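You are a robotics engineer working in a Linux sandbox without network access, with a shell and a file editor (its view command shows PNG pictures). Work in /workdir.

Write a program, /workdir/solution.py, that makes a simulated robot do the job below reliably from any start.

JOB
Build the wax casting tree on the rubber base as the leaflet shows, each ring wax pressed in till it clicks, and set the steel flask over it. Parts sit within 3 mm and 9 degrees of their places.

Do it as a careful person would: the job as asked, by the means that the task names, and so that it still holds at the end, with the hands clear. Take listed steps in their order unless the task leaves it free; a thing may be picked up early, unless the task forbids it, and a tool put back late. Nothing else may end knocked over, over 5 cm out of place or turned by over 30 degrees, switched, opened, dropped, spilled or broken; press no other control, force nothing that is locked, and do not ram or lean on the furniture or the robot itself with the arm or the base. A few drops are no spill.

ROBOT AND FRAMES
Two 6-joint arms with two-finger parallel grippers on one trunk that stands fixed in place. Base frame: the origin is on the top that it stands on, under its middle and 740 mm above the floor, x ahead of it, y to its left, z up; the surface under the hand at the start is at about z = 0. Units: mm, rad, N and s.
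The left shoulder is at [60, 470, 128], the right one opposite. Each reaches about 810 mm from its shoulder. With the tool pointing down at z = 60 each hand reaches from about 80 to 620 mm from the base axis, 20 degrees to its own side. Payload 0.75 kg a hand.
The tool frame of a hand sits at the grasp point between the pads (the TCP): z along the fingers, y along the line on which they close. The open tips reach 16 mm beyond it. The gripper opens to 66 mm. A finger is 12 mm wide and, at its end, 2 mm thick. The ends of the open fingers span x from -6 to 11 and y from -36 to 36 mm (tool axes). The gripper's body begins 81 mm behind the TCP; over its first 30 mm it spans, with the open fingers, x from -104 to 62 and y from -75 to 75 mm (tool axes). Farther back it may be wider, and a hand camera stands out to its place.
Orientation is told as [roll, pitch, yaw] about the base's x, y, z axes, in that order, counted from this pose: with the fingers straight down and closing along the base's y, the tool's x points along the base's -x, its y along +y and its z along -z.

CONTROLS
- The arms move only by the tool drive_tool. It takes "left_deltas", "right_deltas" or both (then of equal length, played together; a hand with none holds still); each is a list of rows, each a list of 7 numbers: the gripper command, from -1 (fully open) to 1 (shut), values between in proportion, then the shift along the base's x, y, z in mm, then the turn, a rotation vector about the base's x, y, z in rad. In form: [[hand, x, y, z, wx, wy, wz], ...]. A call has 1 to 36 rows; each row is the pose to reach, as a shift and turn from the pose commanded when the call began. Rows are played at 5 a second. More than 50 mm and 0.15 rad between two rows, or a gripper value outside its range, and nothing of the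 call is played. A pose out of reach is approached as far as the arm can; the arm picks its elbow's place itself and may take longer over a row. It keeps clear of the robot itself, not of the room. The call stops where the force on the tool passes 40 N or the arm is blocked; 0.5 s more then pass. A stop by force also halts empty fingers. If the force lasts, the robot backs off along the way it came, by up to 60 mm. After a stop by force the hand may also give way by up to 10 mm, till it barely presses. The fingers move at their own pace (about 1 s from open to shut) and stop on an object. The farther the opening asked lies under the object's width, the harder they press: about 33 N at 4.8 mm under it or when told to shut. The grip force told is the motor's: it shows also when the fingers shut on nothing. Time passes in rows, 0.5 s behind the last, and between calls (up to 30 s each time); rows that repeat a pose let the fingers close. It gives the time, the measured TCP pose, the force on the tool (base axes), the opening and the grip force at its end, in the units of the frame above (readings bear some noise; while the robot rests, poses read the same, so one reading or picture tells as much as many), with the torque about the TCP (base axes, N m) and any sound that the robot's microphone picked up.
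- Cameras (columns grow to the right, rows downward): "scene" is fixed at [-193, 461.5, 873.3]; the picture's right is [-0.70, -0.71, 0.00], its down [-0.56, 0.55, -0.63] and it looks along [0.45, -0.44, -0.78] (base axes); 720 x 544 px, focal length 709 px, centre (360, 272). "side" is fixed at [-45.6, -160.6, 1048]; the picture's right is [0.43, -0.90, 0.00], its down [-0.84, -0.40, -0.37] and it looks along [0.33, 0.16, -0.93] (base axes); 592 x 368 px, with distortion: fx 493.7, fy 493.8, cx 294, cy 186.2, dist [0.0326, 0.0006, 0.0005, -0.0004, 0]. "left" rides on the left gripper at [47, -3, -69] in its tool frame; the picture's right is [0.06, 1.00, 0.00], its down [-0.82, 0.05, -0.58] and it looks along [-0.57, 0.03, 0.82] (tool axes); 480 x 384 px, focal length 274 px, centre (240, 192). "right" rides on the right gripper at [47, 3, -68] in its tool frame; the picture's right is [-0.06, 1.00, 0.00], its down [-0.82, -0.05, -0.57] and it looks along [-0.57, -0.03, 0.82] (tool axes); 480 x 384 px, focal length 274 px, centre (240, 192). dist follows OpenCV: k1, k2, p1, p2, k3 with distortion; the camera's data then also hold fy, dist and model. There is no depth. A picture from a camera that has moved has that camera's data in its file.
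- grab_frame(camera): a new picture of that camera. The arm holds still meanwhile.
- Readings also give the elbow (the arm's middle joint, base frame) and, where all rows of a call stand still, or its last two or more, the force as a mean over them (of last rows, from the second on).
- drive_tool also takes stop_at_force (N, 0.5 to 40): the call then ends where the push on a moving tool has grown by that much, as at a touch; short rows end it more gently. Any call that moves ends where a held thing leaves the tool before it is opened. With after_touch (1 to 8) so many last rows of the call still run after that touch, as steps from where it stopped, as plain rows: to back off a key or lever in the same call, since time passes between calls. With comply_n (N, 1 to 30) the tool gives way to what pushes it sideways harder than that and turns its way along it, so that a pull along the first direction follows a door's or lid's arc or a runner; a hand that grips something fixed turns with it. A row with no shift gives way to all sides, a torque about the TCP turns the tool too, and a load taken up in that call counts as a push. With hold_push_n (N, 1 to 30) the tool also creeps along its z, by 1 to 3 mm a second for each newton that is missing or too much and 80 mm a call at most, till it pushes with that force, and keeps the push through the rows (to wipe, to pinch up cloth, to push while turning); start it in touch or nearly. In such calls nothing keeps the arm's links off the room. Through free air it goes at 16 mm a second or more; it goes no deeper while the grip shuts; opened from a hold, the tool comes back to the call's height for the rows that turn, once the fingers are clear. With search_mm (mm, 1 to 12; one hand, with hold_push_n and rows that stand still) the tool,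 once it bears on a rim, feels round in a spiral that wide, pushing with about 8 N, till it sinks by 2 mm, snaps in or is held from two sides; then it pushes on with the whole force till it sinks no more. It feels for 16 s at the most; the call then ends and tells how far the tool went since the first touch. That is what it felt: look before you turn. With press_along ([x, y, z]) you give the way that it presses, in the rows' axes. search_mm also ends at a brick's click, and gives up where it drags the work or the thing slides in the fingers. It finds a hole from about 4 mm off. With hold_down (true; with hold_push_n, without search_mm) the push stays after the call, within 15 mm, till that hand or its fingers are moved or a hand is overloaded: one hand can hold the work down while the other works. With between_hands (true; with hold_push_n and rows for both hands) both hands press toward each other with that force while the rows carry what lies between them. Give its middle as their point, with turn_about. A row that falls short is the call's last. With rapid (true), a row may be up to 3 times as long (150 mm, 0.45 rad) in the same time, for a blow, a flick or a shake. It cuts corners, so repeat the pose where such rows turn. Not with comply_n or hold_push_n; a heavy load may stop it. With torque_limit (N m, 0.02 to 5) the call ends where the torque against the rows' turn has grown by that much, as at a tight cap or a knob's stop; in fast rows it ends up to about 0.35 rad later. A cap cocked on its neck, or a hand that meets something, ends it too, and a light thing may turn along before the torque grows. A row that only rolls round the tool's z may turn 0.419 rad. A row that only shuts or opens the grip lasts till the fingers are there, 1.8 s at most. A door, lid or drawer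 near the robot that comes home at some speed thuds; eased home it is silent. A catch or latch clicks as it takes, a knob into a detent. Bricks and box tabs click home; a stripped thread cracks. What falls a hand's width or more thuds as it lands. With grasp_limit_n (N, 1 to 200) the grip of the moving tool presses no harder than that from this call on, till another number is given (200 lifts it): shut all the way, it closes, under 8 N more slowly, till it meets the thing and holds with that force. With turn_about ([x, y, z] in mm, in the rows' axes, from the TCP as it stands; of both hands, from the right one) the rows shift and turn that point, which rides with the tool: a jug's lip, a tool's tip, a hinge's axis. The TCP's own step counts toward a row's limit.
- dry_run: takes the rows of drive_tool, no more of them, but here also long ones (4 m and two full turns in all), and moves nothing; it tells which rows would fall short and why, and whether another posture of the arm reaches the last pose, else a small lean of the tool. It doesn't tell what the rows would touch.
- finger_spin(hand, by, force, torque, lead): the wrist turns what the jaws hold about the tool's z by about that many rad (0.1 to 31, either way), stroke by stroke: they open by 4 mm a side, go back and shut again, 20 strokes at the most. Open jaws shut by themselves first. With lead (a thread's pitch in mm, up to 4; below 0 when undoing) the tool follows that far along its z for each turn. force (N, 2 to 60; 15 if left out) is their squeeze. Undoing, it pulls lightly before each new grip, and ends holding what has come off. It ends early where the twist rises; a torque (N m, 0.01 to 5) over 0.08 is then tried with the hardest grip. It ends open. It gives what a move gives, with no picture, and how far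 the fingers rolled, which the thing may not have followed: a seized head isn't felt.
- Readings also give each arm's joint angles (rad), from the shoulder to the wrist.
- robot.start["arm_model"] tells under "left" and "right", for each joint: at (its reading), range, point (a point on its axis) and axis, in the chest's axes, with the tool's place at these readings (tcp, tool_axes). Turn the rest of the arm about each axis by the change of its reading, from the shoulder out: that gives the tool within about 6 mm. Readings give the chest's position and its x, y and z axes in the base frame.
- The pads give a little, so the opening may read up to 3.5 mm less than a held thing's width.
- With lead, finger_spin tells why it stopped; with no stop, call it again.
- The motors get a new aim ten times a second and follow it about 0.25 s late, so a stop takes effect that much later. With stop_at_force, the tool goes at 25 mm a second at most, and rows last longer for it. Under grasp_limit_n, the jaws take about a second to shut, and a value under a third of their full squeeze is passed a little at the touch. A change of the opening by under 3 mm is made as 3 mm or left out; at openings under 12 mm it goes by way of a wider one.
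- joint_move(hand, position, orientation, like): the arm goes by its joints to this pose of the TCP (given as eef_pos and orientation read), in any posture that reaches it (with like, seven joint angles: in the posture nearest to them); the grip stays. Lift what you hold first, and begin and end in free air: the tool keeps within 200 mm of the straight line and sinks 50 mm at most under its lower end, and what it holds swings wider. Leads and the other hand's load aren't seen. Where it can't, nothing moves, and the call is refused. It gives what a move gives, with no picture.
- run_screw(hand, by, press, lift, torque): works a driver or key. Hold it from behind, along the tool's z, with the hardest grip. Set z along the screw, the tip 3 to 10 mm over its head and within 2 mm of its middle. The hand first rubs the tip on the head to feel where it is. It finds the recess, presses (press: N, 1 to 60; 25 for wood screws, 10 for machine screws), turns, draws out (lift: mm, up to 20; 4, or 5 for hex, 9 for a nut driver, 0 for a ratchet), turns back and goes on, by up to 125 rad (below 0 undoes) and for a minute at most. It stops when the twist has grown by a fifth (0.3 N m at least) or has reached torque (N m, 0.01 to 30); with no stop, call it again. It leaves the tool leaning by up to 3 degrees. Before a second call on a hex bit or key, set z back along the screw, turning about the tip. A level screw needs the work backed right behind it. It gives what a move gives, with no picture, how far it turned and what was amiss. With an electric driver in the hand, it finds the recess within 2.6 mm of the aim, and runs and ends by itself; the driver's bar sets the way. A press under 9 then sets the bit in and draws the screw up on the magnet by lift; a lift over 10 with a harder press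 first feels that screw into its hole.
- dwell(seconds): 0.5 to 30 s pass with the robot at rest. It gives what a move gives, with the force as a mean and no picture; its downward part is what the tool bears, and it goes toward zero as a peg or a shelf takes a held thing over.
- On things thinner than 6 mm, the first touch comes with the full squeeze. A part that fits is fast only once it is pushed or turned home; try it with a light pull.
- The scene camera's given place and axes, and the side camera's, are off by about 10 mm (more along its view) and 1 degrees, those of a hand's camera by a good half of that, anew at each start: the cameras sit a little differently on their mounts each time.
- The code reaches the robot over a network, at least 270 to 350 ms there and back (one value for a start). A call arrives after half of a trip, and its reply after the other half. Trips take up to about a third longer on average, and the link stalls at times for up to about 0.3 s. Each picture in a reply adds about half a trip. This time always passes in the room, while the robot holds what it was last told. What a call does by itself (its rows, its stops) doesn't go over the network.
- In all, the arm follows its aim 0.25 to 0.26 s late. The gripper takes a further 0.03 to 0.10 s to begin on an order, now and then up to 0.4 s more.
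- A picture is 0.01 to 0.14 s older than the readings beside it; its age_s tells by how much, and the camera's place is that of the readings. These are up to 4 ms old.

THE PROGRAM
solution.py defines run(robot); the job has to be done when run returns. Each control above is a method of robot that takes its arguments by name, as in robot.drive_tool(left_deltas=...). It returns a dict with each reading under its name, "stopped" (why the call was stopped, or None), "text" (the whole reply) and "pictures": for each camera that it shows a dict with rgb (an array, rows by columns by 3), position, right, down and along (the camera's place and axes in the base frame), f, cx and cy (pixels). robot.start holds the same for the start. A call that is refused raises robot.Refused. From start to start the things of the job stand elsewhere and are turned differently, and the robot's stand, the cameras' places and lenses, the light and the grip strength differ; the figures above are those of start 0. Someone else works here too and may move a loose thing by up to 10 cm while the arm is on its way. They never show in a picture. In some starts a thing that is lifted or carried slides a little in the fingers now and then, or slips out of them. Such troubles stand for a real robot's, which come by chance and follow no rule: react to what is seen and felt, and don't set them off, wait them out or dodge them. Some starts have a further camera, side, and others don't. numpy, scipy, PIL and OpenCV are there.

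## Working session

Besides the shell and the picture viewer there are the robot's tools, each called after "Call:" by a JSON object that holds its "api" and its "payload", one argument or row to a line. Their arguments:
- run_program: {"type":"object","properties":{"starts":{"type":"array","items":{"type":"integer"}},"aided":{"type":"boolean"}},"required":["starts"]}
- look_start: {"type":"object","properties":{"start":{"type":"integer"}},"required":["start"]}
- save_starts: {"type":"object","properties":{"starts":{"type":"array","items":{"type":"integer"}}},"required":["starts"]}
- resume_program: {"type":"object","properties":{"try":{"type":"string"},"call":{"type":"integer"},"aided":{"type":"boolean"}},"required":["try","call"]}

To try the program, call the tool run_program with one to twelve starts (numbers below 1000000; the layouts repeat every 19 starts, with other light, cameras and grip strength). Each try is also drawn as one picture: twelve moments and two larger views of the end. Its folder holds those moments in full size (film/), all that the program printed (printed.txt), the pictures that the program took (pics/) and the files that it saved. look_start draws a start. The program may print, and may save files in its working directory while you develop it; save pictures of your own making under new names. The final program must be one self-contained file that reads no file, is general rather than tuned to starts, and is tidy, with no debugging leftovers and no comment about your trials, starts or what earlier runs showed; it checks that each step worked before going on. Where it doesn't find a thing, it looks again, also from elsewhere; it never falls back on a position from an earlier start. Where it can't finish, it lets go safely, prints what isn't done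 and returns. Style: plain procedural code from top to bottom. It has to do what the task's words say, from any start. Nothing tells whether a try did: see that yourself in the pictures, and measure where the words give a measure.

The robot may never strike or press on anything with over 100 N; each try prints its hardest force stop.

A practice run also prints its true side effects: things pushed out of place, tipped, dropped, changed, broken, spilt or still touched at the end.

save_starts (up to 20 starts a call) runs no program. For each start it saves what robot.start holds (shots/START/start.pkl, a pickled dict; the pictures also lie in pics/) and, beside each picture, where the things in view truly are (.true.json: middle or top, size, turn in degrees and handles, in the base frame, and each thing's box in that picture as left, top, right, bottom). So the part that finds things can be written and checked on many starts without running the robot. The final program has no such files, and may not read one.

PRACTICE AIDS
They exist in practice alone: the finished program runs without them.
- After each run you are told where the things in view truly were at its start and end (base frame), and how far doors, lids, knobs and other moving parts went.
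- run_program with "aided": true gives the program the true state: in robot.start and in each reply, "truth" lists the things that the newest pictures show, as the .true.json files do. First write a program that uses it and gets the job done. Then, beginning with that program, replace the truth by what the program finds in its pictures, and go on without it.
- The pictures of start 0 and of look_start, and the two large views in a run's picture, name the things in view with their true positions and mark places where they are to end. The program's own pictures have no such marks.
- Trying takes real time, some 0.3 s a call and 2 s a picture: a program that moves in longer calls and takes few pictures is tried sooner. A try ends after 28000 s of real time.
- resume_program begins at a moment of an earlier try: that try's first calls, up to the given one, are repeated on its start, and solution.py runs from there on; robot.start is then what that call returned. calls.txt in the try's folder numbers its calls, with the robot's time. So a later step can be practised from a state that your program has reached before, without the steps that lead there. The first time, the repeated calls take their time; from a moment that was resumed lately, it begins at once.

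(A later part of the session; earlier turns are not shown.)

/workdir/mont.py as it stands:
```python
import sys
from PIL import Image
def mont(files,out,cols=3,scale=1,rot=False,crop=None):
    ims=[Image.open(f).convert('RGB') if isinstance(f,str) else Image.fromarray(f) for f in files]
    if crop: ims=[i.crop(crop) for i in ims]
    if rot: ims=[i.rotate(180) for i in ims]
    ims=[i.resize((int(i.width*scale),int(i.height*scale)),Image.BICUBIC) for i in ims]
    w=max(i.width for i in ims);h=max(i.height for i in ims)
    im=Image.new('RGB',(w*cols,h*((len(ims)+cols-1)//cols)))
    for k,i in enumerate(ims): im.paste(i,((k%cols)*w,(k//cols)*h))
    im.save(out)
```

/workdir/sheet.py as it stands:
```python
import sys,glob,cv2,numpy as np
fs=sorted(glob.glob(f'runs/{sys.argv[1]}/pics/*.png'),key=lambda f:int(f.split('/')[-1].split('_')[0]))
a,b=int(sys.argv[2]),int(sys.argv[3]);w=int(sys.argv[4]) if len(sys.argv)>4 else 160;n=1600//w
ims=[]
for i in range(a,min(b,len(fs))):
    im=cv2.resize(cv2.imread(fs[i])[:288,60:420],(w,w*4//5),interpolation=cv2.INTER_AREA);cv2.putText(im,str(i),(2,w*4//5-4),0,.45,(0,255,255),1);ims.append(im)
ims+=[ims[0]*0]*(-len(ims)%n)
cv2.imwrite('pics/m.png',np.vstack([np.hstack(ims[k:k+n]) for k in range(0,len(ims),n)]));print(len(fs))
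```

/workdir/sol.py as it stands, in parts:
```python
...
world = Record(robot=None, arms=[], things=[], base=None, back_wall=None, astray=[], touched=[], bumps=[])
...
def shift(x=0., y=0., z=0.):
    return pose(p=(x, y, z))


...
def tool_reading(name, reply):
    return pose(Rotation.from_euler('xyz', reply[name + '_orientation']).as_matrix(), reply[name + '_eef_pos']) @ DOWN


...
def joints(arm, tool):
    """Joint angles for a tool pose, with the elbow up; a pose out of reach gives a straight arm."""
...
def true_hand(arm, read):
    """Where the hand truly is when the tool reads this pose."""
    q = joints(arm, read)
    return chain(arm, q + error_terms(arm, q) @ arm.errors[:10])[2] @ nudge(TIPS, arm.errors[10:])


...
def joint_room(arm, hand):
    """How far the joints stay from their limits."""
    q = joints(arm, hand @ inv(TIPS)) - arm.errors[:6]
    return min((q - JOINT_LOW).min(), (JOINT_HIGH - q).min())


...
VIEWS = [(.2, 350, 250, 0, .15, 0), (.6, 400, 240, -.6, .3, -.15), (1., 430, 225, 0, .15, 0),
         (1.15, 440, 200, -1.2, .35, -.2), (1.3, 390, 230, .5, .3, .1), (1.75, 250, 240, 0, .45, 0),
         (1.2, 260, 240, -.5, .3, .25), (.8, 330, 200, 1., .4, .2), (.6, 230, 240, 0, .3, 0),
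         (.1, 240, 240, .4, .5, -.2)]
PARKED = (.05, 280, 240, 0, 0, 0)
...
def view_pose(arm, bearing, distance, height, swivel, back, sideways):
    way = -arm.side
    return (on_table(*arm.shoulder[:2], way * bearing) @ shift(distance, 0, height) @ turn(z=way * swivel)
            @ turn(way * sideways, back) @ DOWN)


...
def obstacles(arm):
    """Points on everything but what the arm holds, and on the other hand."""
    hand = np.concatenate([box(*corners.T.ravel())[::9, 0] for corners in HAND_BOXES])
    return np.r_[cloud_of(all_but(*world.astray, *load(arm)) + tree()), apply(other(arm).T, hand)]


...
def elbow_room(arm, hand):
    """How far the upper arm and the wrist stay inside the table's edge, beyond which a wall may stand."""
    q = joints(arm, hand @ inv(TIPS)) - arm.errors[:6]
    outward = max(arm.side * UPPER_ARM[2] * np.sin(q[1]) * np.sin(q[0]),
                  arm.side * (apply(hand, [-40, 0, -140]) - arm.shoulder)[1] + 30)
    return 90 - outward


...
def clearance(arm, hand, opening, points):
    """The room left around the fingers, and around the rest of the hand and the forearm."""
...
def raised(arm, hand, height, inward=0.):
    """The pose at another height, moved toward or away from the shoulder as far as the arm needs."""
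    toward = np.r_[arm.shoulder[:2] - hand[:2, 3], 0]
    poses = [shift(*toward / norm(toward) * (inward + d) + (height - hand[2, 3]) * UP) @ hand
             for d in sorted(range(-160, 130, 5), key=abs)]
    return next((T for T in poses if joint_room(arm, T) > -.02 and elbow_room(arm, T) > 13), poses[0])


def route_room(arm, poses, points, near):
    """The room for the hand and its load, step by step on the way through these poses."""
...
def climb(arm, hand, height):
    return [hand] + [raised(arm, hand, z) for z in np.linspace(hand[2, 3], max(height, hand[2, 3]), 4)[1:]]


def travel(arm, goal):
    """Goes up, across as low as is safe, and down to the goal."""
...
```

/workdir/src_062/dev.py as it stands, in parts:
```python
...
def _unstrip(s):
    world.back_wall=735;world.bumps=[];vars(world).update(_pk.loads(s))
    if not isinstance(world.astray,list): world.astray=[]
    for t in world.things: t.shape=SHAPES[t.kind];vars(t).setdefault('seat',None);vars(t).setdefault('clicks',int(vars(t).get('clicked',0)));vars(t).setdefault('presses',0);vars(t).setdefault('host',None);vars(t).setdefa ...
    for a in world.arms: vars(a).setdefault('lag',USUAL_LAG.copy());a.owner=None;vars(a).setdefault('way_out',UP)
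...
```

```bash
cd /workdir && cp solution.py final_067.py && rm -rf src_067 && cp -r src src_067
```

```text
(no output)
```

Call:
{"api": "run_program", "payload": {
  "starts": [245,246,235,236,237,238,239,240,241,242]
}}

```text
start 245: the program ran to its end; ended at 1832 s after 908 calls; force stops 0; side effects: none; picture: runs/067_start245/film.png
truly, at the start (base frame, mm): rubber sprue base middle [66.0, -144.0, 11.0], turned -153.0 degrees; red sprue rod middle [360.0, 120.0, 42.0], turned -90.0 degrees; orange wax runner middle [157.0, 329.0, 6.0], turned -10.0 degrees; red wax spacer middle [363.0, 19.0, 17.0], turned 176.0 degrees; yellow wax runner middle [301.0, 426.0, 6.0], turned 112.0 degrees; steel casting flask middle [388.0, -256.0, 60.0], turned 39.0 degrees; blue ring wax middle [270.0, 310.0, 25.0], turned 0.0 degrees; blue ring wax middle [270.0, 270.0, 25.0], turned 0.0 degrees; blue ring wax middle [270.0, 230.0, 25.0], turned 0.0 degrees; blue ring wax middle [270.0, 190.0, 25.0], turned 0.0 degrees; green ring wax middle [300.0, 7.0, 4.0], turned 155.0 degrees; green ring wax middle [300.0, 91.0, 4.0], turned 134.0 degrees; green ring wax middle [208.0, -242.0, 4.0], turned -90.0 degrees; green ring wax middle [431.0, -105.0, 4.0], turned 148.0 degrees; purple ring wax middle [341.0, -358.0, 5.0], turned -89.0 degrees; casting leaflet middle [614.0, -46.0, 133.0], turned -90.0 degrees
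truly, at the end (base frame, mm): rubber sprue base middle [66.0, -142.0, 11.0], turned -153.0 degrees; red sprue rod middle [66.0, -142.0, 44.0], turned 28.0 degrees; orange wax runner middle [66.0, -142.0, 28.0], turned 117.0 degrees; red wax spacer middle [65.0, -142.0, 51.0], turned -67.0 degrees; yellow wax runner middle [66.0, -141.0, 74.0], turned -152.0 degrees; steel casting flask middle [65.0, -142.0, 66.0], turned 97.0 degrees; blue ring wax middle [90.0, -129.0, 43.0], turned -62.0 degrees; blue ring wax middle [41.0, -154.0, 43.0], turned 118.0 degrees; blue ring wax middle [78.0, -166.0, 43.0], turned -66.0 degrees; blue ring wax middle [53.0, -117.0, 43.0], turned -60.0 degrees; green ring wax middle [90.0, -128.0, 89.0], turned -63.0 degrees; green ring wax middle [79.0, -166.0, 89.0], turned 115.0 degrees; green ring wax middle [42.0, -154.0, 89.0], turned -60.0 degrees; green ring wax middle [53.0, -117.0, 89.0], turned 115.0 degrees; purple ring wax middle [66.0, -142.0, 93.0], turned -66.0 degrees
Setback: the red rod does not show where it was.
Setback: the green ring does not show where it was.
Setback: the fingers did not close on the green ring.
The tree stands in its flask.

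start 246: the program ran to its end; ended at 680 s after 307 calls; force stops 0; side effects: none; picture: runs/067_start246/film.png
truly, at the start (base frame, mm): rubber sprue base middle [21.0, -134.0, 11.0], turned -29.0 degrees; red sprue rod middle [310.0, 120.0, 42.0], turned -90.0 degrees; orange wax runner middle [160.0, -54.0, 6.0], turned 166.0 degrees; red wax spacer middle [382.0, 15.0, 17.0], turned -76.0 degrees; yellow wax runner middle [136.0, 149.0, 6.0], turned -147.0 degrees; steel casting flask middle [349.0, -103.0, 60.0], turned -60.0 degrees; blue ring wax middle [220.0, 310.0, 25.0], turned 0.0 degrees; blue ring wax middle [220.0, 270.0, 25.0], turned 0.0 degrees; blue ring wax middle [220.0, 230.0, 25.0], turned 0.0 degrees; blue ring wax middle [220.0, 190.0, 25.0], turned 0.0 degrees; green ring wax middle [313.0, 28.0, 4.0], turned 56.0 degrees; green ring wax middle [130.0, -201.0, 4.0], turned -21.0 degrees; green ring wax middle [339.0, -279.0, 4.0], turned 157.0 degrees; green ring wax middle [301.0, -378.0, 4.0], turned -123.0 degrees; purple ring wax middle [187.0, -369.0, 5.0], turned -53.0 degrees; casting leaflet middle [536.0, 1.0, 133.0], turned -89.0 degrees
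truly, at the end (base frame, mm): rubber sprue base middle [21.0, -133.0, 11.0], turned -29.0 degrees; red sprue rod middle [20.0, -133.0, 44.0], turned 151.0 degrees; orange wax runner middle [20.0, -133.0, 28.0], turned -119.0 degrees; red wax spacer middle [382.0, 15.0, 17.0], turned -76.0 degrees; yellow wax runner middle [136.0, 149.0, 6.0], turned -147.0 degrees; steel casting flask middle [349.0, -103.0, 60.0], turned -60.0 degrees; blue ring wax middle [44.0, -146.0, 44.0], turned 59.0 degrees; blue ring wax middle [7.0, -157.0, 43.0], turned 62.0 degrees; blue ring wax middle [34.0, -109.0, 43.0], turned 62.0 degrees; blue ring wax middle [-4.0, -120.0, 44.0], turned -95.0 degrees; green ring wax middle [313.0, 28.0, 4.0], turned 56.0 degrees; green ring wax middle [130.0, -201.0, 4.0], turned -21.0 degrees; green ring wax middle [339.0, -279.0, 4.0], turned 157.0 degrees; green ring wax middle [301.0, -378.0, 4.0], turned -123.0 degrees; purple ring wax middle [187.0, -369.0, 5.0], turned -53.0 degrees
Setback: there is no clear way for the arm.
Setback: the black base is nowhere to be seen.
Setback: the black base is nowhere to be seen.
Setback: the black base is nowhere to be seen.
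Setback: the black base is nowhere to be seen.
Setback: the black base is nowhere to be seen.
Setback: the black base is nowhere to be seen.
Setback: the black base is nowhere to be seen.
Setback: there is no clear way for the arm.
Setback: there is no clear way for the arm.
Not done; still to be seated: 1 steel flask, 1 red spacer, 1 yellow runner, 2 blue ring, 4 green ring, 1 purple ring.

start 235: the program ran to its end; ended at 1597 s after 871 calls; force stops 0; side effects: none; picture: runs/067_start235/film.png
truly, at the start (base frame, mm): rubber sprue base middle [288.0, 36.0, 11.0], turned 93.0 degrees; red sprue rod middle [360.0, 120.0, 42.0], turned -90.0 degrees; orange wax runner middle [347.0, 263.0, 6.0], turned -83.0 degrees; red wax spacer middle [364.0, -229.0, 17.0], turned 88.0 degrees; yellow wax runner middle [344.0, 358.0, 6.0], turned 106.0 degrees; steel casting flask middle [417.0, -138.0, 60.0], turned -56.0 degrees; blue ring wax middle [270.0, 310.0, 25.0], turned 0.0 degrees; blue ring wax middle [270.0, 270.0, 25.0], turned 0.0 degrees; blue ring wax middle [270.0, 230.0, 25.0], turned 0.0 degrees; blue ring wax middle [270.0, 190.0, 25.0], turned 0.0 degrees; green ring wax middle [411.0, -358.0, 4.0], turned -42.0 degrees; green ring wax middle [188.0, -21.0, 4.0], turned -5.0 degrees; green ring wax middle [437.0, -290.0, 4.0], turned -4.0 degrees; green ring wax middle [242.0, -420.0, 4.0], turned 19.0 degrees; purple ring wax middle [309.0, -141.0, 5.0], turned -160.0 degrees; casting leaflet middle [601.0, -13.0, 133.0], turned -89.0 degrees
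truly, at the end (base frame, mm): rubber sprue base middle [288.0, 34.0, 11.0], turned 92.0 degrees; red sprue rod middle [288.0, 33.0, 44.0], turned -89.0 degrees; orange wax runner middle [288.0, 34.0, 28.0], turned -88.0 degrees; red wax spacer middle [288.0, 33.0, 51.0], turned -26.0 degrees; yellow wax runner middle [288.0, 33.0, 74.0], turned -1.0 degrees; steel casting flask middle [288.0, 33.0, 66.0], turned -52.0 degrees; blue ring wax middle [316.0, 35.0, 43.0], turned -89.0 degrees; blue ring wax middle [261.0, 33.0, 43.0], turned 95.0 degrees; blue ring wax middle [289.0, 6.0, 43.0], turned 92.0 degrees; blue ring wax middle [287.0, 61.0, 43.0], turned -86.0 degrees; green ring wax middle [288.0, 5.0, 89.0], turned 89.0 degrees; green ring wax middle [261.0, 33.0, 89.0], turned 93.0 degrees; green ring wax middle [316.0, 32.0, 89.0], turned 90.0 degrees; green ring wax middle [289.0, 60.0, 89.0], turned 88.0 degrees; purple ring wax middle [288.0, 32.0, 93.0], turned -91.0 degrees
The tree stands in its flask.

start 236: the program ran to its end; ended at 1481 s after 765 calls; force stops 0; side effects: none; picture: runs/067_start236/film.png
truly, at the start (base frame, mm): rubber sprue base middle [144.0, -42.0, 11.0], turned 70.0 degrees; red sprue rod middle [260.0, 120.0, 42.0], turned -90.0 degrees; orange wax runner middle [118.0, 102.0, 6.0], turned 103.0 degrees; red wax spacer middle [237.0, -233.0, 17.0], turned 73.0 degrees; yellow wax runner middle [458.0, 329.0, 6.0], turned 65.0 degrees; steel casting flask middle [284.0, -135.0, 60.0], turned -71.0 degrees; blue ring wax middle [170.0, 310.0, 25.0], turned 0.0 degrees; blue ring wax middle [170.0, 270.0, 25.0], turned 0.0 degrees; blue ring wax middle [170.0, 230.0, 25.0], turned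 0.0 degrees; blue ring wax middle [170.0, 190.0, 25.0], turned 0.0 degrees; green ring wax middle [43.0, -216.0, 4.0], turned -161.0 degrees; green ring wax middle [264.0, -6.0, 4.0], turned 29.0 degrees; green ring wax middle [228.0, 73.0, 4.0], turned 108.0 degrees; green ring wax middle [244.0, -341.0, 4.0], turned 14.0 degrees; purple ring wax middle [278.0, 161.0, 5.0], turned 102.0 degrees; casting leaflet middle [481.0, -91.0, 133.0], turned -90.0 degrees
truly, at the end (base frame, mm): rubber sprue base middle [145.0, -41.0, 11.0], turned 70.0 degrees; red sprue rod middle [145.0, -41.0, 44.0], turned -110.0 degrees; orange wax runner middle [146.0, -41.0, 28.0], turned 70.0 degrees; red wax spacer middle [146.0, -40.0, 51.0], turned 71.0 degrees; yellow wax runner middle [146.0, -40.0, 74.0], turned -110.0 degrees; steel casting flask middle [146.0, -42.0, 66.0], turned -151.0 degrees; blue ring wax middle [155.0, -15.0, 43.0], turned 159.0 degrees; blue ring wax middle [171.0, -50.0, 43.0], turned -22.0 degrees; blue ring wax middle [120.0, -31.0, 43.0], turned -20.0 degrees; blue ring wax middle [136.0, -66.0, 43.0], turned -17.0 degrees; green ring wax middle [120.0, -31.0, 89.0], turned -20.0 degrees; green ring wax middle [155.0, -14.0, 89.0], turned -24.0 degrees; green ring wax middle [136.0, -66.0, 89.0], turned -21.0 degrees; green ring wax middle [171.0, -50.0, 89.0], turned -21.0 degrees; purple ring wax middle [146.0, -40.0, 93.0], turned 162.0 degrees; casting leaflet middle [481.0, -91.0, 133.0], turned -90.0 degrees
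Setback: the green ring does not show where it was.
The tree stands in its flask.

start 237: the program ran to its end; ended at 1323 s after 692 calls; force stops 0; side effects: none; picture: runs/067_start237/film.png
truly, at the start (base frame, mm): rubber sprue base middle [213.0, 15.0, 11.0], turned -101.0 degrees; red sprue rod middle [360.0, 120.0, 42.0], turned -90.0 degrees; orange wax runner middle [429.0, 319.0, 6.0], turned -30.0 degrees; red wax spacer middle [371.0, -36.0, 17.0], turned 87.0 degrees; yellow wax runner middle [173.0, 368.0, 6.0], turned -79.0 degrees; steel casting flask middle [331.0, -206.0, 60.0], turned -77.0 degrees; blue ring wax middle [270.0, 310.0, 25.0], turned 0.0 degrees; blue ring wax middle [270.0, 270.0, 25.0], turned 0.0 degrees; blue ring wax middle [270.0, 230.0, 25.0], turned 0.0 degrees; blue ring wax middle [270.0, 190.0, 25.0], turned 0.0 degrees; green ring wax middle [265.0, -83.0, 4.0], turned -62.0 degrees; green ring wax middle [207.0, -271.0, 4.0], turned 158.0 degrees; green ring wax middle [311.0, -411.0, 4.0], turned -66.0 degrees; green ring wax middle [102.0, -323.0, 4.0], turned 106.0 degrees; purple ring wax middle [402.0, -309.0, 5.0], turned 169.0 degrees; casting leaflet middle [608.0, -51.0, 133.0], turned -95.0 degrees
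truly, at the end (base frame, mm): rubber sprue base middle [213.0, 15.0, 11.0], turned -101.0 degrees; red sprue rod middle [213.0, 15.0, 44.0], turned -102.0 degrees; orange wax runner middle [213.0, 15.0, 28.0], turned 78.0 degrees; red wax spacer middle [214.0, 14.0, 51.0], turned -23.0 degrees; yellow wax runner middle [214.0, 14.0, 74.0], turned -12.0 degrees; steel casting flask middle [214.0, 15.0, 66.0], turned -59.0 degrees; blue ring wax middle [187.0, 20.0, 43.0], turned 81.0 degrees; blue ring wax middle [240.0, 9.0, 43.0], turned -100.0 degrees; blue ring wax middle [208.0, -12.0, 43.0], turned 79.0 degrees; blue ring wax middle [219.0, 41.0, 43.0], turned -104.0 degrees; green ring wax middle [187.0, 20.0, 89.0], turned -102.0 degrees; green ring wax middle [240.0, 9.0, 89.0], turned -101.0 degrees; green ring wax middle [219.0, 41.0, 89.0], turned -103.0 degrees; green ring wax middle [208.0, -12.0, 89.0], turned -104.0 degrees; purple ring wax middle [213.0, 15.0, 93.0], turned -103.0 degrees
Setback: the orange runner does not show where it was.
The tree stands in its flask.

start 238: the program ran to its end; ended at 1557 s after 807 calls; force stops 0; side effects: none; picture: runs/067_start238/film.png
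truly, at the start (base frame, mm): rubber sprue base middle [260.0, 67.0, 11.0], turned 78.0 degrees; red sprue rod middle [360.0, 120.0, 42.0], turned -90.0 degrees; orange wax runner middle [392.0, 13.0, 6.0], turned 100.0 degrees; red wax spacer middle [271.0, -460.0, 17.0], turned -15.0 degrees; yellow wax runner middle [405.0, 218.0, 6.0], turned 20.0 degrees; steel casting flask middle [377.0, -188.0, 60.0], turned -143.0 degrees; blue ring wax middle [270.0, 310.0, 25.0], turned 0.0 degrees; blue ring wax middle [270.0, 270.0, 25.0], turned 0.0 degrees; blue ring wax middle [270.0, 230.0, 25.0], turned 0.0 degrees; blue ring wax middle [270.0, 190.0, 25.0], turned 0.0 degrees; green ring wax middle [232.0, -75.0, 4.0], turned 132.0 degrees; green ring wax middle [161.0, -271.0, 4.0], turned -105.0 degrees; green ring wax middle [442.0, -313.0, 4.0], turned 132.0 degrees; green ring wax middle [171.0, -132.0, 4.0], turned 123.0 degrees; purple ring wax middle [393.0, -79.0, 5.0], turned 127.0 degrees; casting leaflet middle [576.0, 82.0, 133.0], turned -91.0 degrees
truly, at the end (base frame, mm): rubber sprue base middle [261.0, 65.0, 11.0], turned 78.0 degrees; red sprue rod middle [261.0, 65.0, 44.0], turned -104.0 degrees; orange wax runner middle [261.0, 65.0, 28.0], turned -13.0 degrees; red wax spacer middle [261.0, 65.0, 51.0], turned -94.0 degrees; yellow wax runner middle [261.0, 65.0, 74.0], turned -14.0 degrees; steel casting flask middle [261.0, 64.0, 66.0], turned -155.0 degrees; blue ring wax middle [288.0, 59.0, 43.0], turned -103.0 degrees; blue ring wax middle [234.0, 71.0, 43.0], turned 77.0 degrees; blue ring wax middle [267.0, 92.0, 43.0], turned -103.0 degrees; blue ring wax middle [255.0, 38.0, 43.0], turned 77.0 degrees; green ring wax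 middle [267.0, 92.0, 89.0], turned 79.0 degrees; green ring wax middle [288.0, 59.0, 89.0], turned 77.0 degrees; green ring wax middle [234.0, 72.0, 89.0], turned 78.0 degrees; green ring wax middle [254.0, 38.0, 89.0], turned 76.0 degrees; purple ring wax middle [261.0, 65.0, 93.0], turned -104.0 degrees
The tree stands in its flask.

start 239: the program ran to its end; ended at 1529 s after 802 calls; force stops 0; side effects: none; picture: runs/067_start239/film.png
truly, at the start (base frame, mm): rubber sprue base middle [307.0, 3.0, 11.0], turned -108.0 degrees; red sprue rod middle [260.0, 120.0, 42.0], turned -90.0 degrees; orange wax runner middle [350.0, 119.0, 6.0], turned 89.0 degrees; red wax spacer middle [314.0, -196.0, 17.0], turned 164.0 degrees; yellow wax runner middle [240.0, 248.0, 6.0], turned -25.0 degrees; steel casting flask middle [73.0, -257.0, 60.0], turned 34.0 degrees; blue ring wax middle [170.0, 310.0, 25.0], turned 0.0 degrees; blue ring wax middle [170.0, 270.0, 25.0], turned 0.0 degrees; blue ring wax middle [170.0, 230.0, 25.0], turned 0.0 degrees; blue ring wax middle [170.0, 190.0, 25.0], turned 0.0 degrees; green ring wax middle [259.0, -269.0, 4.0], turned -165.0 degrees; green ring wax middle [209.0, -261.0, 4.0], turned 151.0 degrees; green ring wax middle [122.0, 27.0, 4.0], turned 128.0 degrees; green ring wax middle [204.0, 7.0, 4.0], turned 64.0 degrees; purple ring wax middle [187.0, -391.0, 5.0], turned -63.0 degrees; casting leaflet middle [511.0, -56.0, 133.0], turned -87.0 degrees
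truly, at the end (base frame, mm): rubber sprue base middle [307.0, 4.0, 11.0], turned -107.0 degrees; red sprue rod middle [307.0, 4.0, 44.0], turned -18.0 degrees; orange wax runner middle [307.0, 4.0, 28.0], turned -108.0 degrees; red wax spacer middle [306.0, 4.0, 51.0], turned -178.0 degrees; yellow wax runner middle [307.0, 4.0, 74.0], turned 162.0 degrees; steel casting flask middle [306.0, 4.0, 66.0], turned -131.0 degrees; blue ring wax middle [280.0, 13.0, 43.0], turned -106.0 degrees; blue ring wax middle [315.0, 30.0, 43.0], turned 74.0 degrees; blue ring wax middle [298.0, -22.0, 43.0], turned -106.0 degrees; blue ring wax middle [333.0, -4.0, 43.0], turned -107.0 degrees; green ring wax middle [333.0, -4.0, 89.0], turned 71.0 degrees; green ring wax middle [280.0, 12.0, 89.0], turned 74.0 degrees; green ring wax middle [298.0, -22.0, 89.0], turned 74.0 degrees; green ring wax middle [315.0, 30.0, 89.0], turned 75.0 degrees; purple ring wax middle [307.0, 4.0, 93.0], turned 73.0 degrees
Setback: the green ring does not show where it was.
The tree stands in its flask.

start 240: the program ran to its end; ended at 1460 s after 748 calls; force stops 0; side effects: none; picture: runs/067_start240/film.png
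truly, at the start (base frame, mm): rubber sprue base middle [316.0, -34.0, 11.0], turned 159.0 degrees; red sprue rod middle [360.0, 120.0, 42.0], turned -90.0 degrees; orange wax runner middle [202.0, 185.0, 6.0], turned -84.0 degrees; red wax spacer middle [209.0, -114.0, 17.0], turned -157.0 degrees; yellow wax runner middle [444.0, 362.0, 6.0], turned 11.0 degrees; steel casting flask middle [382.0, -316.0, 60.0], turned -3.0 degrees; blue ring wax middle [270.0, 310.0, 25.0], turned 0.0 degrees; blue ring wax middle [270.0, 270.0, 25.0], turned 0.0 degrees; blue ring wax middle [270.0, 230.0, 25.0], turned 0.0 degrees; blue ring wax middle [270.0, 190.0, 25.0], turned 0.0 degrees; green ring wax middle [373.0, -140.0, 4.0], turned -7.0 degrees; green ring wax middle [325.0, 70.0, 4.0], turned 57.0 degrees; green ring wax middle [309.0, -412.0, 4.0], turned -65.0 degrees; green ring wax middle [165.0, -238.0, 4.0], turned 99.0 degrees; purple ring wax middle [237.0, -419.0, 5.0], turned -44.0 degrees; casting leaflet middle [537.0, 38.0, 133.0], turned -89.0 degrees
truly, at the end (base frame, mm): rubber sprue base middle [315.0, -34.0, 11.0], turned 159.0 degrees; red sprue rod middle [316.0, -34.0, 44.0], turned 161.0 degrees; orange wax runner middle [316.0, -34.0, 28.0], turned 162.0 degrees; red wax spacer middle [316.0, -34.0, 51.0], turned 42.0 degrees; yellow wax runner middle [316.0, -34.0, 74.0], turned 73.0 degrees; steel casting flask middle [316.0, -34.0, 66.0], turned 5.0 degrees; blue ring wax middle [289.0, -25.0, 43.0], turned 71.0 degrees; blue ring wax middle [307.0, -60.0, 43.0], turned 71.0 degrees; blue ring wax middle [324.0, -8.0, 43.0], turned -108.0 degrees; blue ring wax middle [342.0, -43.0, 43.0], turned -110.0 degrees; green ring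 wax middle [308.0, -60.0, 89.0], turned 71.0 degrees; green ring wax middle [324.0, -8.0, 89.0], turned 73.0 degrees; green ring wax middle [290.0, -26.0, 89.0], turned 72.0 degrees; green ring wax middle [342.0, -42.0, 89.0], turned 73.0 degrees; purple ring wax middle [316.0, -34.0, 93.0], turned 68.0 degrees
Setback: a blue ring did not click.
The tree stands in its flask.

start 241: the program ran to its end; ended at 1335 s after 692 calls; force stops 0; side effects: none; picture: runs/067_start241/film.png
truly, at the start (base frame, mm): rubber sprue base middle [242.0, 31.0, 11.0], turned -56.0 degrees; red sprue rod middle [360.0, 120.0, 42.0], turned -90.0 degrees; orange wax runner middle [384.0, -35.0, 6.0], turned -78.0 degrees; red wax spacer middle [300.0, -204.0, 17.0], turned -32.0 degrees; yellow wax runner middle [308.0, 419.0, 6.0], turned 75.0 degrees; steel casting flask middle [223.0, -437.0, 60.0], turned 34.0 degrees; blue ring wax middle [270.0, 310.0, 25.0], turned 0.0 degrees; blue ring wax middle [270.0, 270.0, 25.0], turned 0.0 degrees; blue ring wax middle [270.0, 230.0, 25.0], turned 0.0 degrees; blue ring wax middle [270.0, 190.0, 25.0], turned 0.0 degrees; green ring wax middle [354.0, -223.0, 4.0], turned -59.0 degrees; green ring wax middle [133.0, -82.0, 4.0], turned -122.0 degrees; green ring wax middle [460.0, -226.0, 4.0], turned 109.0 degrees; green ring wax middle [441.0, -141.0, 4.0], turned -21.0 degrees; purple ring wax middle [217.0, -228.0, 5.0], turned -28.0 degrees; casting leaflet middle [605.0, -30.0, 133.0], turned -89.0 degrees
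truly, at the end (base frame, mm): rubber sprue base middle [243.0, 30.0, 11.0], turned -56.0 degrees; red sprue rod middle [243.0, 30.0, 44.0], turned 124.0 degrees; orange wax runner middle [243.0, 30.0, 28.0], turned -56.0 degrees; red wax spacer middle [243.0, 29.0, 51.0], turned 180.0 degrees; yellow wax runner middle [243.0, 30.0, 74.0], turned -55.0 degrees; steel casting flask middle [243.0, 30.0, 66.0], turned -86.0 degrees; blue ring wax middle [227.0, 53.0, 43.0], turned 34.0 degrees; blue ring wax middle [258.0, 7.0, 43.0], turned 33.0 degrees; blue ring wax middle [220.0, 15.0, 43.0], turned 34.0 degrees; blue ring wax middle [266.0, 45.0, 43.0], turned -144.0 degrees; green ring wax middle [259.0, 7.0, 89.0], turned -147.0 degrees; green ring wax middle [265.0, 46.0, 89.0], turned -142.0 degrees; green ring wax middle [220.0, 14.0, 89.0], turned -146.0 degrees; green ring wax middle [227.0, 52.0, 89.0], turned -147.0 degrees; purple ring wax middle [243.0, 30.0, 93.0], turned -145.0 degrees
Setback: the green ring does not show where it was.
Setback: a purple ring did not click.
The tree stands in its flask.

start 242: the program ran to its end; ended at 1952 s after 851 calls; force stops 0; side effects: none; picture: runs/067_start242/film.png
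truly, at the start (base frame, mm): rubber sprue base middle [339.0, -172.0, 11.0], turned -32.0 degrees; red sprue rod middle [360.0, 120.0, 42.0], turned -90.0 degrees; orange wax runner middle [416.0, 253.0, 6.0], turned 62.0 degrees; red wax spacer middle [199.0, -89.0, 17.0], turned -25.0 degrees; yellow wax runner middle [305.0, 451.0, 6.0], turned 140.0 degrees; steel casting flask middle [408.0, -383.0, 60.0], turned -165.0 degrees; blue ring wax middle [270.0, 310.0, 25.0], turned 0.0 degrees; blue ring wax middle [270.0, 270.0, 25.0], turned 0.0 degrees; blue ring wax middle [270.0, 230.0, 25.0], turned 0.0 degrees; blue ring wax middle [270.0, 190.0, 25.0], turned 0.0 degrees; green ring wax middle [183.0, -367.0, 4.0], turned -101.0 degrees; green ring wax middle [91.0, -21.0, 4.0], turned -172.0 degrees; green ring wax middle [274.0, -27.0, 4.0], turned 114.0 degrees; green ring wax middle [168.0, -261.0, 4.0], turned 111.0 degrees; purple ring wax middle [438.0, 70.0, 5.0], turned 133.0 degrees; casting leaflet middle [601.0, 22.0, 133.0], turned -94.0 degrees
truly, at the end (base frame, mm): rubber sprue base middle [340.0, -171.0, 11.0], turned -32.0 degrees; red sprue rod middle [340.0, -171.0, 44.0], turned -32.0 degrees; orange wax runner middle [340.0, -171.0, 28.0], turned 59.0 degrees; red wax spacer middle [340.0, -171.0, 51.0], turned 160.0 degrees; yellow wax runner middle [341.0, -171.0, 74.0], turned -32.0 degrees; steel casting flask middle [340.0, -172.0, 66.0], turned -137.0 degrees; blue ring wax middle [354.0, -148.0, 43.0], turned 58.0 degrees; blue ring wax middle [317.0, -157.0, 43.0], turned 58.0 degrees; blue ring wax middle [364.0, -185.0, 43.0], turned -124.0 degrees; blue ring wax middle [326.0, -195.0, 43.0], turned -120.0 degrees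; green ring wax middle [317.0, -156.0, 89.0], turned 60.0 degrees; green ring wax middle [355.0, -148.0, 89.0], turned 57.0 degrees; green ring wax middle [364.0, -186.0, 89.0], turned 59.0 degrees; green ring wax middle [326.0, -194.0, 89.0], turned 57.0 degrees; purple ring wax middle [340.0, -171.0, 93.0], turned -120.0 degrees
Setback: the orange runner does not show where it was.
The tree stands in its flask.
```

```bash
cd /workdir; tail -32 runs/067_start246/calls.txt | awk '{printf "%s:%s:%s ", $1,$2,substr($4,1,5)}'; n=$(ls runs/067_start246/pics/*.png | wc -l); ./py sheet.py 067_start246 $((n-10)) $n 260; ls runs/067_start246/film
```

```text
276:585.9:drive 277:587.8:drive 278:589.3:drive 279:590.8:drive 280:592.2:drive 281:593.7:drive 282:595.1:drive 283:597.4:drive 284:600.3:drive 285:600.6:grab_ 286:605.6:drive 287:606.8:drive 288:607.2:grab_ 289:610.4:drive 290:610.7:grab_ 291:613.3:drive 292:621.0:drive 293:621.4:grab_ 294:624.2:drive 295:624.5:grab_ 296:627.0:drive 297:627.4:grab_ 298:629.1:drive 299:631.0:drive 300:632.2:drive 301:632.6:grab_ 302:636.3:drive 303:636.7:grab_ 304:639.3:drive 305:643.6:drive 306:647.4:drive 307:679.8:drive 100
00_0s.png
01_26s.png
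02_51s.png
03_106s.png
04_134s.png
05_168s.png
06_226s.png
07_293s.png
08_365s.png
09_457s.png
10_567s.png
11_680s.png
```

View /workdir/pics/m.png

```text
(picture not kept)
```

View /workdir/runs/067_start246/film.png

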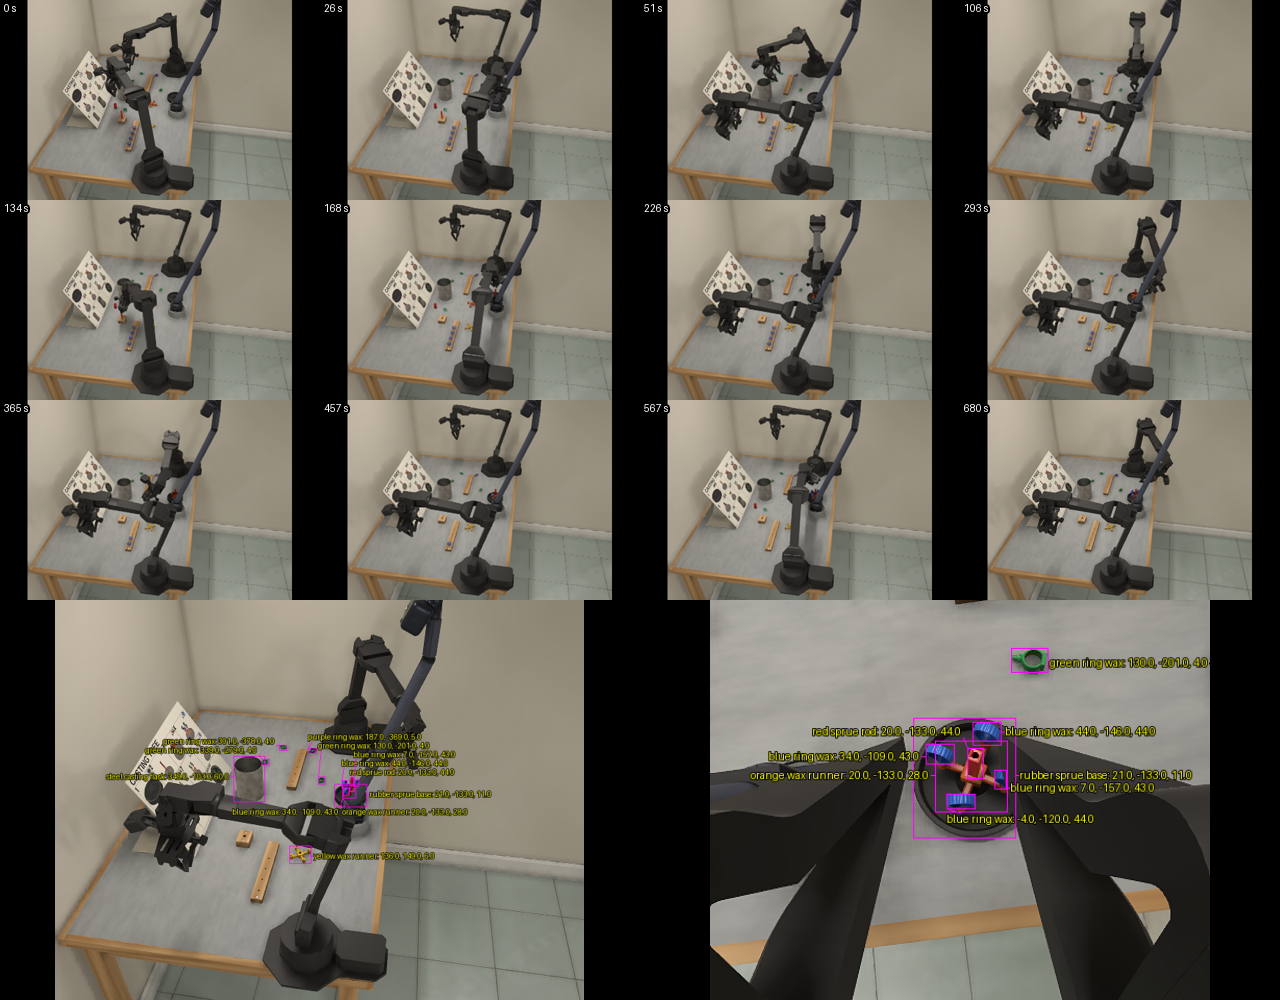

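```bash
cd /workdir && cmp solution.py final_067.py; cat > solution.py <<'E'
def run(robot):
    s = robot.start
    print({k: v for k, v in s.items() if k.startswith(('left_', 'right_')) or k in ('time', 'heard', 'stopped')})
E
ls runs/058_start208/ck_* | tr '\n' ' '; grep CHECKPOINT runs/058_start208/log.txt | head -12
```

```text
runs/058_start208/ck_106.pkl runs/058_start208/ck_119.pkl runs/058_start208/ck_141.pkl runs/058_start208/ck_154.pkl runs/058_start208/ck_166.pkl runs/058_start208/ck_178.pkl runs/058_start208/ck_197.pkl runs/058_start208/ck_209.pkl runs/058_start208/ck_222.pkl runs/058_start208/ck_234.pkl runs/058_start208/ck_355.pkl runs/058_start208/ck_372.pkl runs/058_start208/ck_388.pkl runs/058_start208/ck_403.pkl runs/058_start208/ck_417.pkl runs/058_start208/ck_429.pkl runs/058_start208/ck_442.pkl runs/058_start208/ck_46.pkl runs/058_start208/ck_462.pkl runs/058_start208/ck_477.pkl runs/058_start208/ck_489.pkl runs/058_start208/ck_507.pkl runs/058_start208/ck_519.pkl runs/058_start208/ck_531.pkl runs/058_start208/ck_552.pkl runs/058_start208/ck_566.pkl runs/058_start208/ck_60.pkl runs/058_start208/ck_608.pkl runs/058_start208/ck_628.pkl runs/058_start208/ck_644.pkl runs/058_start208/ck_695.pkl runs/058_start208/ck_719.pkl runs/058_start208/ck_75.pkl runs/058_start208/ck_88.pkl #46 CHECKPOINT survey real 199s sim 70s
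#60 CHECKPOINT picked real 240s sim 126s
#75 CHECKPOINT mounted real 267s sim 153s
#88 CHECKPOINT picked real 292s sim 181s
#106 CHECKPOINT mounted real 330s sim 216s
#119 CHECKPOINT picked real 538s sim 273s
#141 CHECKPOINT mounted real 584s sim 310s
#154 CHECKPOINT picked real 616s sim 339s
#166 CHECKPOINT mounted real 645s sim 360s
#178 CHECKPOINT picked real 706s sim 406s
#197 CHECKPOINT picked real 752s sim 452s
#209 CHECKPOINT mounted real 781s sim 475s
```

Call:
{"api": "resume_program", "payload": {
  "try": "067_start246",
  "call": 305
}}

```text
start 246: the program ran to its end; ended at 644 s after 0 calls; force stops 0; side effects: none; picture: runs/068_start246/film.png
truly, at the start (base frame, mm): rubber sprue base middle [21.0, -134.0, 11.0], turned -29.0 degrees; red sprue rod middle [310.0, 120.0, 42.0], turned -90.0 degrees; orange wax runner middle [160.0, -54.0, 6.0], turned 166.0 degrees; red wax spacer middle [382.0, 15.0, 17.0], turned -76.0 degrees; yellow wax runner middle [136.0, 149.0, 6.0], turned -147.0 degrees; steel casting flask middle [349.0, -103.0, 60.0], turned -60.0 degrees; blue ring wax middle [220.0, 310.0, 25.0], turned 0.0 degrees; blue ring wax middle [220.0, 270.0, 25.0], turned 0.0 degrees; blue ring wax middle [220.0, 230.0, 25.0], turned 0.0 degrees; blue ring wax middle [220.0, 190.0, 25.0], turned 0.0 degrees; green ring wax middle [313.0, 28.0, 4.0], turned 56.0 degrees; green ring wax middle [130.0, -201.0, 4.0], turned -21.0 degrees; green ring wax middle [339.0, -279.0, 4.0], turned 157.0 degrees; green ring wax middle [301.0, -378.0, 4.0], turned -123.0 degrees; purple ring wax middle [187.0, -369.0, 5.0], turned -53.0 degrees; casting leaflet middle [536.0, 1.0, 133.0], turned -89.0 degrees
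truly, at the end (base frame, mm): rubber sprue base middle [21.0, -133.0, 11.0], turned -29.0 degrees; red sprue rod middle [20.0, -133.0, 44.0], turned 151.0 degrees; orange wax runner middle [20.0, -133.0, 28.0], turned -119.0 degrees; red wax spacer middle [382.0, 15.0, 17.0], turned -76.0 degrees; yellow wax runner middle [136.0, 149.0, 6.0], turned -147.0 degrees; steel casting flask middle [349.0, -103.0, 60.0], turned -60.0 degrees; blue ring wax middle [44.0, -146.0, 44.0], turned 59.0 degrees; blue ring wax middle [7.0, -157.0, 43.0], turned 62.0 degrees; blue ring wax middle [34.0, -109.0, 43.0], turned 62.0 degrees; blue ring wax middle [-4.0, -120.0, 44.0], turned -95.0 degrees; green ring wax middle [313.0, 28.0, 4.0], turned 56.0 degrees; green ring wax middle [130.0, -201.0, 4.0], turned -21.0 degrees; green ring wax middle [339.0, -279.0, 4.0], turned 157.0 degrees; green ring wax middle [301.0, -378.0, 4.0], turned -123.0 degrees; purple ring wax middle [187.0, -369.0, 5.0], turned -53.0 degrees
{'stopped': None, 'time': 643.6, 'left_eef_pos': [335.2, 458.4, 256.3], 'left_orientation': [0.016, 0.031, 0.057], 'left_ft_force': [1.2, -0.9, 0.7], 'left_torque': [0.0, 0.01, -0.02], 'left_opening': 14.6, 'left_finger_force': 0.1, 'left_joint angles': [0.051, -0.251, 0.0, 1.747, -0.012, 1.681, 0.106], 'left_elbow': [43.0, 470.9, 432.9], 'right_eef_pos': [-13.1, -122.1, 108.3], 'right_orientation': [0.049, 0.801, 3.095], 'right_ft_force': [0.1, -0.3, -6.1], 'right_torque': [0.2, 0.16, 0.17], 'right_opening': 31.2, 'right_finger_force': 0.1, 'right_joint angles': [2.107, 0.351, 0.0, 1.714, -0.613, 1.625, -0.827], 'right_elbow': [-21.1, -333.1, 388.8]}
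```

```bash
cd /workdir && cp final_067.py solution.py && cat > t73.py <<'E'
from dv import *
_unstrip(open('runs/058_start208/ck_234.pkl','rb').read())
L,R=world.arms
def setarm(a,p,o,op):
    a.read=tool_reading('x',{'x_orientation':o,'x_eef_pos':p});a.T=true_hand(a,a.read);a.aim=a.read;a.opening=op;a.aim_known=True
setarm(L,[335.2,458.4,256.3],[.016,.031,.057],14.6)
setarm(R,[-13.1,-122.1,108.3],[.049,.801,3.095],31.2)
print(R.T, joints(R,R.read), joint_room(R,R.T))
moves=[]
def move(arm,st,step=40): moves.append(st)
pts=obstacles(R);near=cKDTree(pts)
for dz in (0,30,60,90,120,160):
    T=shift(z=dz)@R.T;print(dz,np.round(clearance(R,T,31,pts),1),round(joint_room(R,T),2),round(elbow_room(R,T),1),raised(R,R.T,R.T[2,3]+dz)[:3,3])
for name,goal in [('park',view_pose(R,*PARKED))]+[(str(v),view_pose(R,*v)) for v in VIEWS[4:7]]:
    try: travel(R,goal);print(name,'ok')
    except NoWay as e: print(name,e)
goal=view_pose(R,*PARKED)
for inward in (0,60,-60,140):
  for height in (130,190,250,310):
    up,down=climb(R,R.T,height),climb(R,goal,height)
    across=[up[-1],*[raised(R,T,T[2,3],inward) for T in (up[-1],down[-1]) if inward],down[-1]]
    print(inward,height,'up',np.round(route_room(R,up,pts,near)).astype(int),'across',np.round(route_room(R,across,pts,near)).astype(int)[:12])
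E
./py t73.py
```

```text
Traceback (most recent call last):
  File "/workdir/t73.py", line 2, in <module>
    _unstrip(open('runs/058_start208/ck_234.pkl','rb').read())
    ^^^^^^^^
NameError: name '_unstrip' is not defined. Did you mean: 'unstrip'?
```

```bash
cd /workdir && sed -i '1s/.*/exec(open("dv.py").read())/' t73.py && ./py t73.py
```

```text
[[   0.71   -0.09    0.7    -0.7 ]
 [  -0.06   -1.     -0.06 -119.2 ]
 [   0.71    0.     -0.71   99.21]
 [   0.      0.      0.      1.  ]] [ 2.11  0.35  1.71 -0.61  1.63 -0.83] 0.5255345215031144
0 [28.5 -2.8] 0.53 178.0 [  -0.7  -119.2    99.21]
30 [25.3 -6.3] 0.45 167.6 [  -0.7  -119.2   129.21]
60 [22.2 -7.6] 0.38 159.1 [  -0.7  -119.2   159.21]
90 [21.  -8.3] 0.31 152.5 [  -0.7  -119.2   189.21]
120 [20.3 -8.8] 0.23 148.1 [  -0.7  -119.2   219.21]
160 [20.  -9.2] 0.13 145.9 [  -0.7  -119.2   259.21]
park there is no clear way for the arm
(1.3, 390, 230, 0.5, 0.3, 0.1) there is no clear way for the arm
(1.75, 250, 240, 0, 0.45, 0) there is no clear way for the arm
(1.2, 260, 240, -0.5, 0.3, 0.25) there is no clear way for the arm
0 130 up [-3 -4] across [ -6 -12]
0 190 up [-3 -5] across [ -8 -12]
0 250 up [-3 -5] across [ -9  -8  -5 -10]
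0 310 up [-3 -7] across [-7  0 -3 -7]
60 130 up [-3 -4] across [-6  7 22 25 25 25 25 25 25 25 25 25]
60 190 up [-3 -5] across [-8  6 20 25 25 25 25 25 25 25 25 25]
60 250 up [-3 -5] across [-9  5 19 25 25 25 25 25 25 25 25 25]
60 310 up [-3 -7] across [-7  1 13 25 25 25 25 25 25 25 25 25]
-60 130 up [-3 -4] across [ -6 -15]
-60 190 up [-3 -5] across [ -8 -15]
-60 250 up [-3 -5] across [ -9 -15]
-60 310 up [-3 -7] across [ -7 -13]
140 130 up [-3 -4] across [-6 10 25 25 25 25 25 25 25 25 25 25]
140 190 up [-3 -5] across [-8  9 25 25 25 25 25 25 25 25 25 25]
140 250 up [-3 -5] across [-9  7 25 25 25 25 25 25 25 25 25 25]
140 310 up [-3 -7] across [-7  3 17 25 25 25 25 25 25 25 25 25]
```

```bash
cd /workdir && grep -n "^def travel" -A34 src/p5.py | cut -d- -f2- | head -40
```

```text
88:def travel(arm, goal):
    """Goes up, across as low as is safe, and down to the goal."""
    points, lowest = obstacles(arm), max(min(arm.T[2, 3], goal[2, 3]), 55)
    near, routes, safe = cKDTree(points), [], lowest
    if apart(arm.T, goal) > 80:  # high enough for loose things, wherever someone may have put them
        line = np.linspace(arm.T[:2, 3], goal[:2, 3])
        hanging = arm.T[2, 3] - cloud_of(load(arm))[:, 2].min() if load(arm) else 0
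        safe = max([lowest] + [cloud_of([t])[:, 2].max() + hanging + 20 for t in world.things
                               if t.rest and norm(line - t.T[:2, 3]).min() < t.shape.radius + 170])
    heights = [*np.arange(safe, 330, 30), *np.arange(safe - 20, lowest, -30)]
    for inward, height in [(d, h) for d in (0, 60, -60, 140) for h in heights]:
        up, down = climb(arm, arm.T, height), climb(arm, goal, height)
        across = [up[-1], *[raised(arm, T, T[2, 3], inward) for T in (up[-1], down[-1]) if inward], down[-1]]
        room = min(route_room(arm, across, points, near))
        for rooms in [route_room(arm, leg, points, near) for leg in (up, down) if room > 0]:
            if min(rooms) < min(rooms[0] - 3, 8):
                room = min(room, *rooms)
        routes.append((room, up + across + down[::-1]))
        if room > 21:
            break
    room, poses = max(routes, key=first)
    if room < 2:
        raise NoWay('there is no clear way for the arm')
    pin_aim(arm)
    arm.way_out = UP
    poses = [T for T, before in zip(poses[1:-1], poses) if norm(diff(T, before)) > .01] + [goal]
    try:
        move(arm, [aim_for(arm, T) for T in poses], 30 if load(arm) else 42)
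    except Trouble:
        world.bumps += [] if has_lost_hold(arm) else [arm.T, goal]
        raise


def steer(arm, goal, step=6., free=True):
    """Moves the hand straight to the goal, leading each joint by the lag that it has in that direction."""
```

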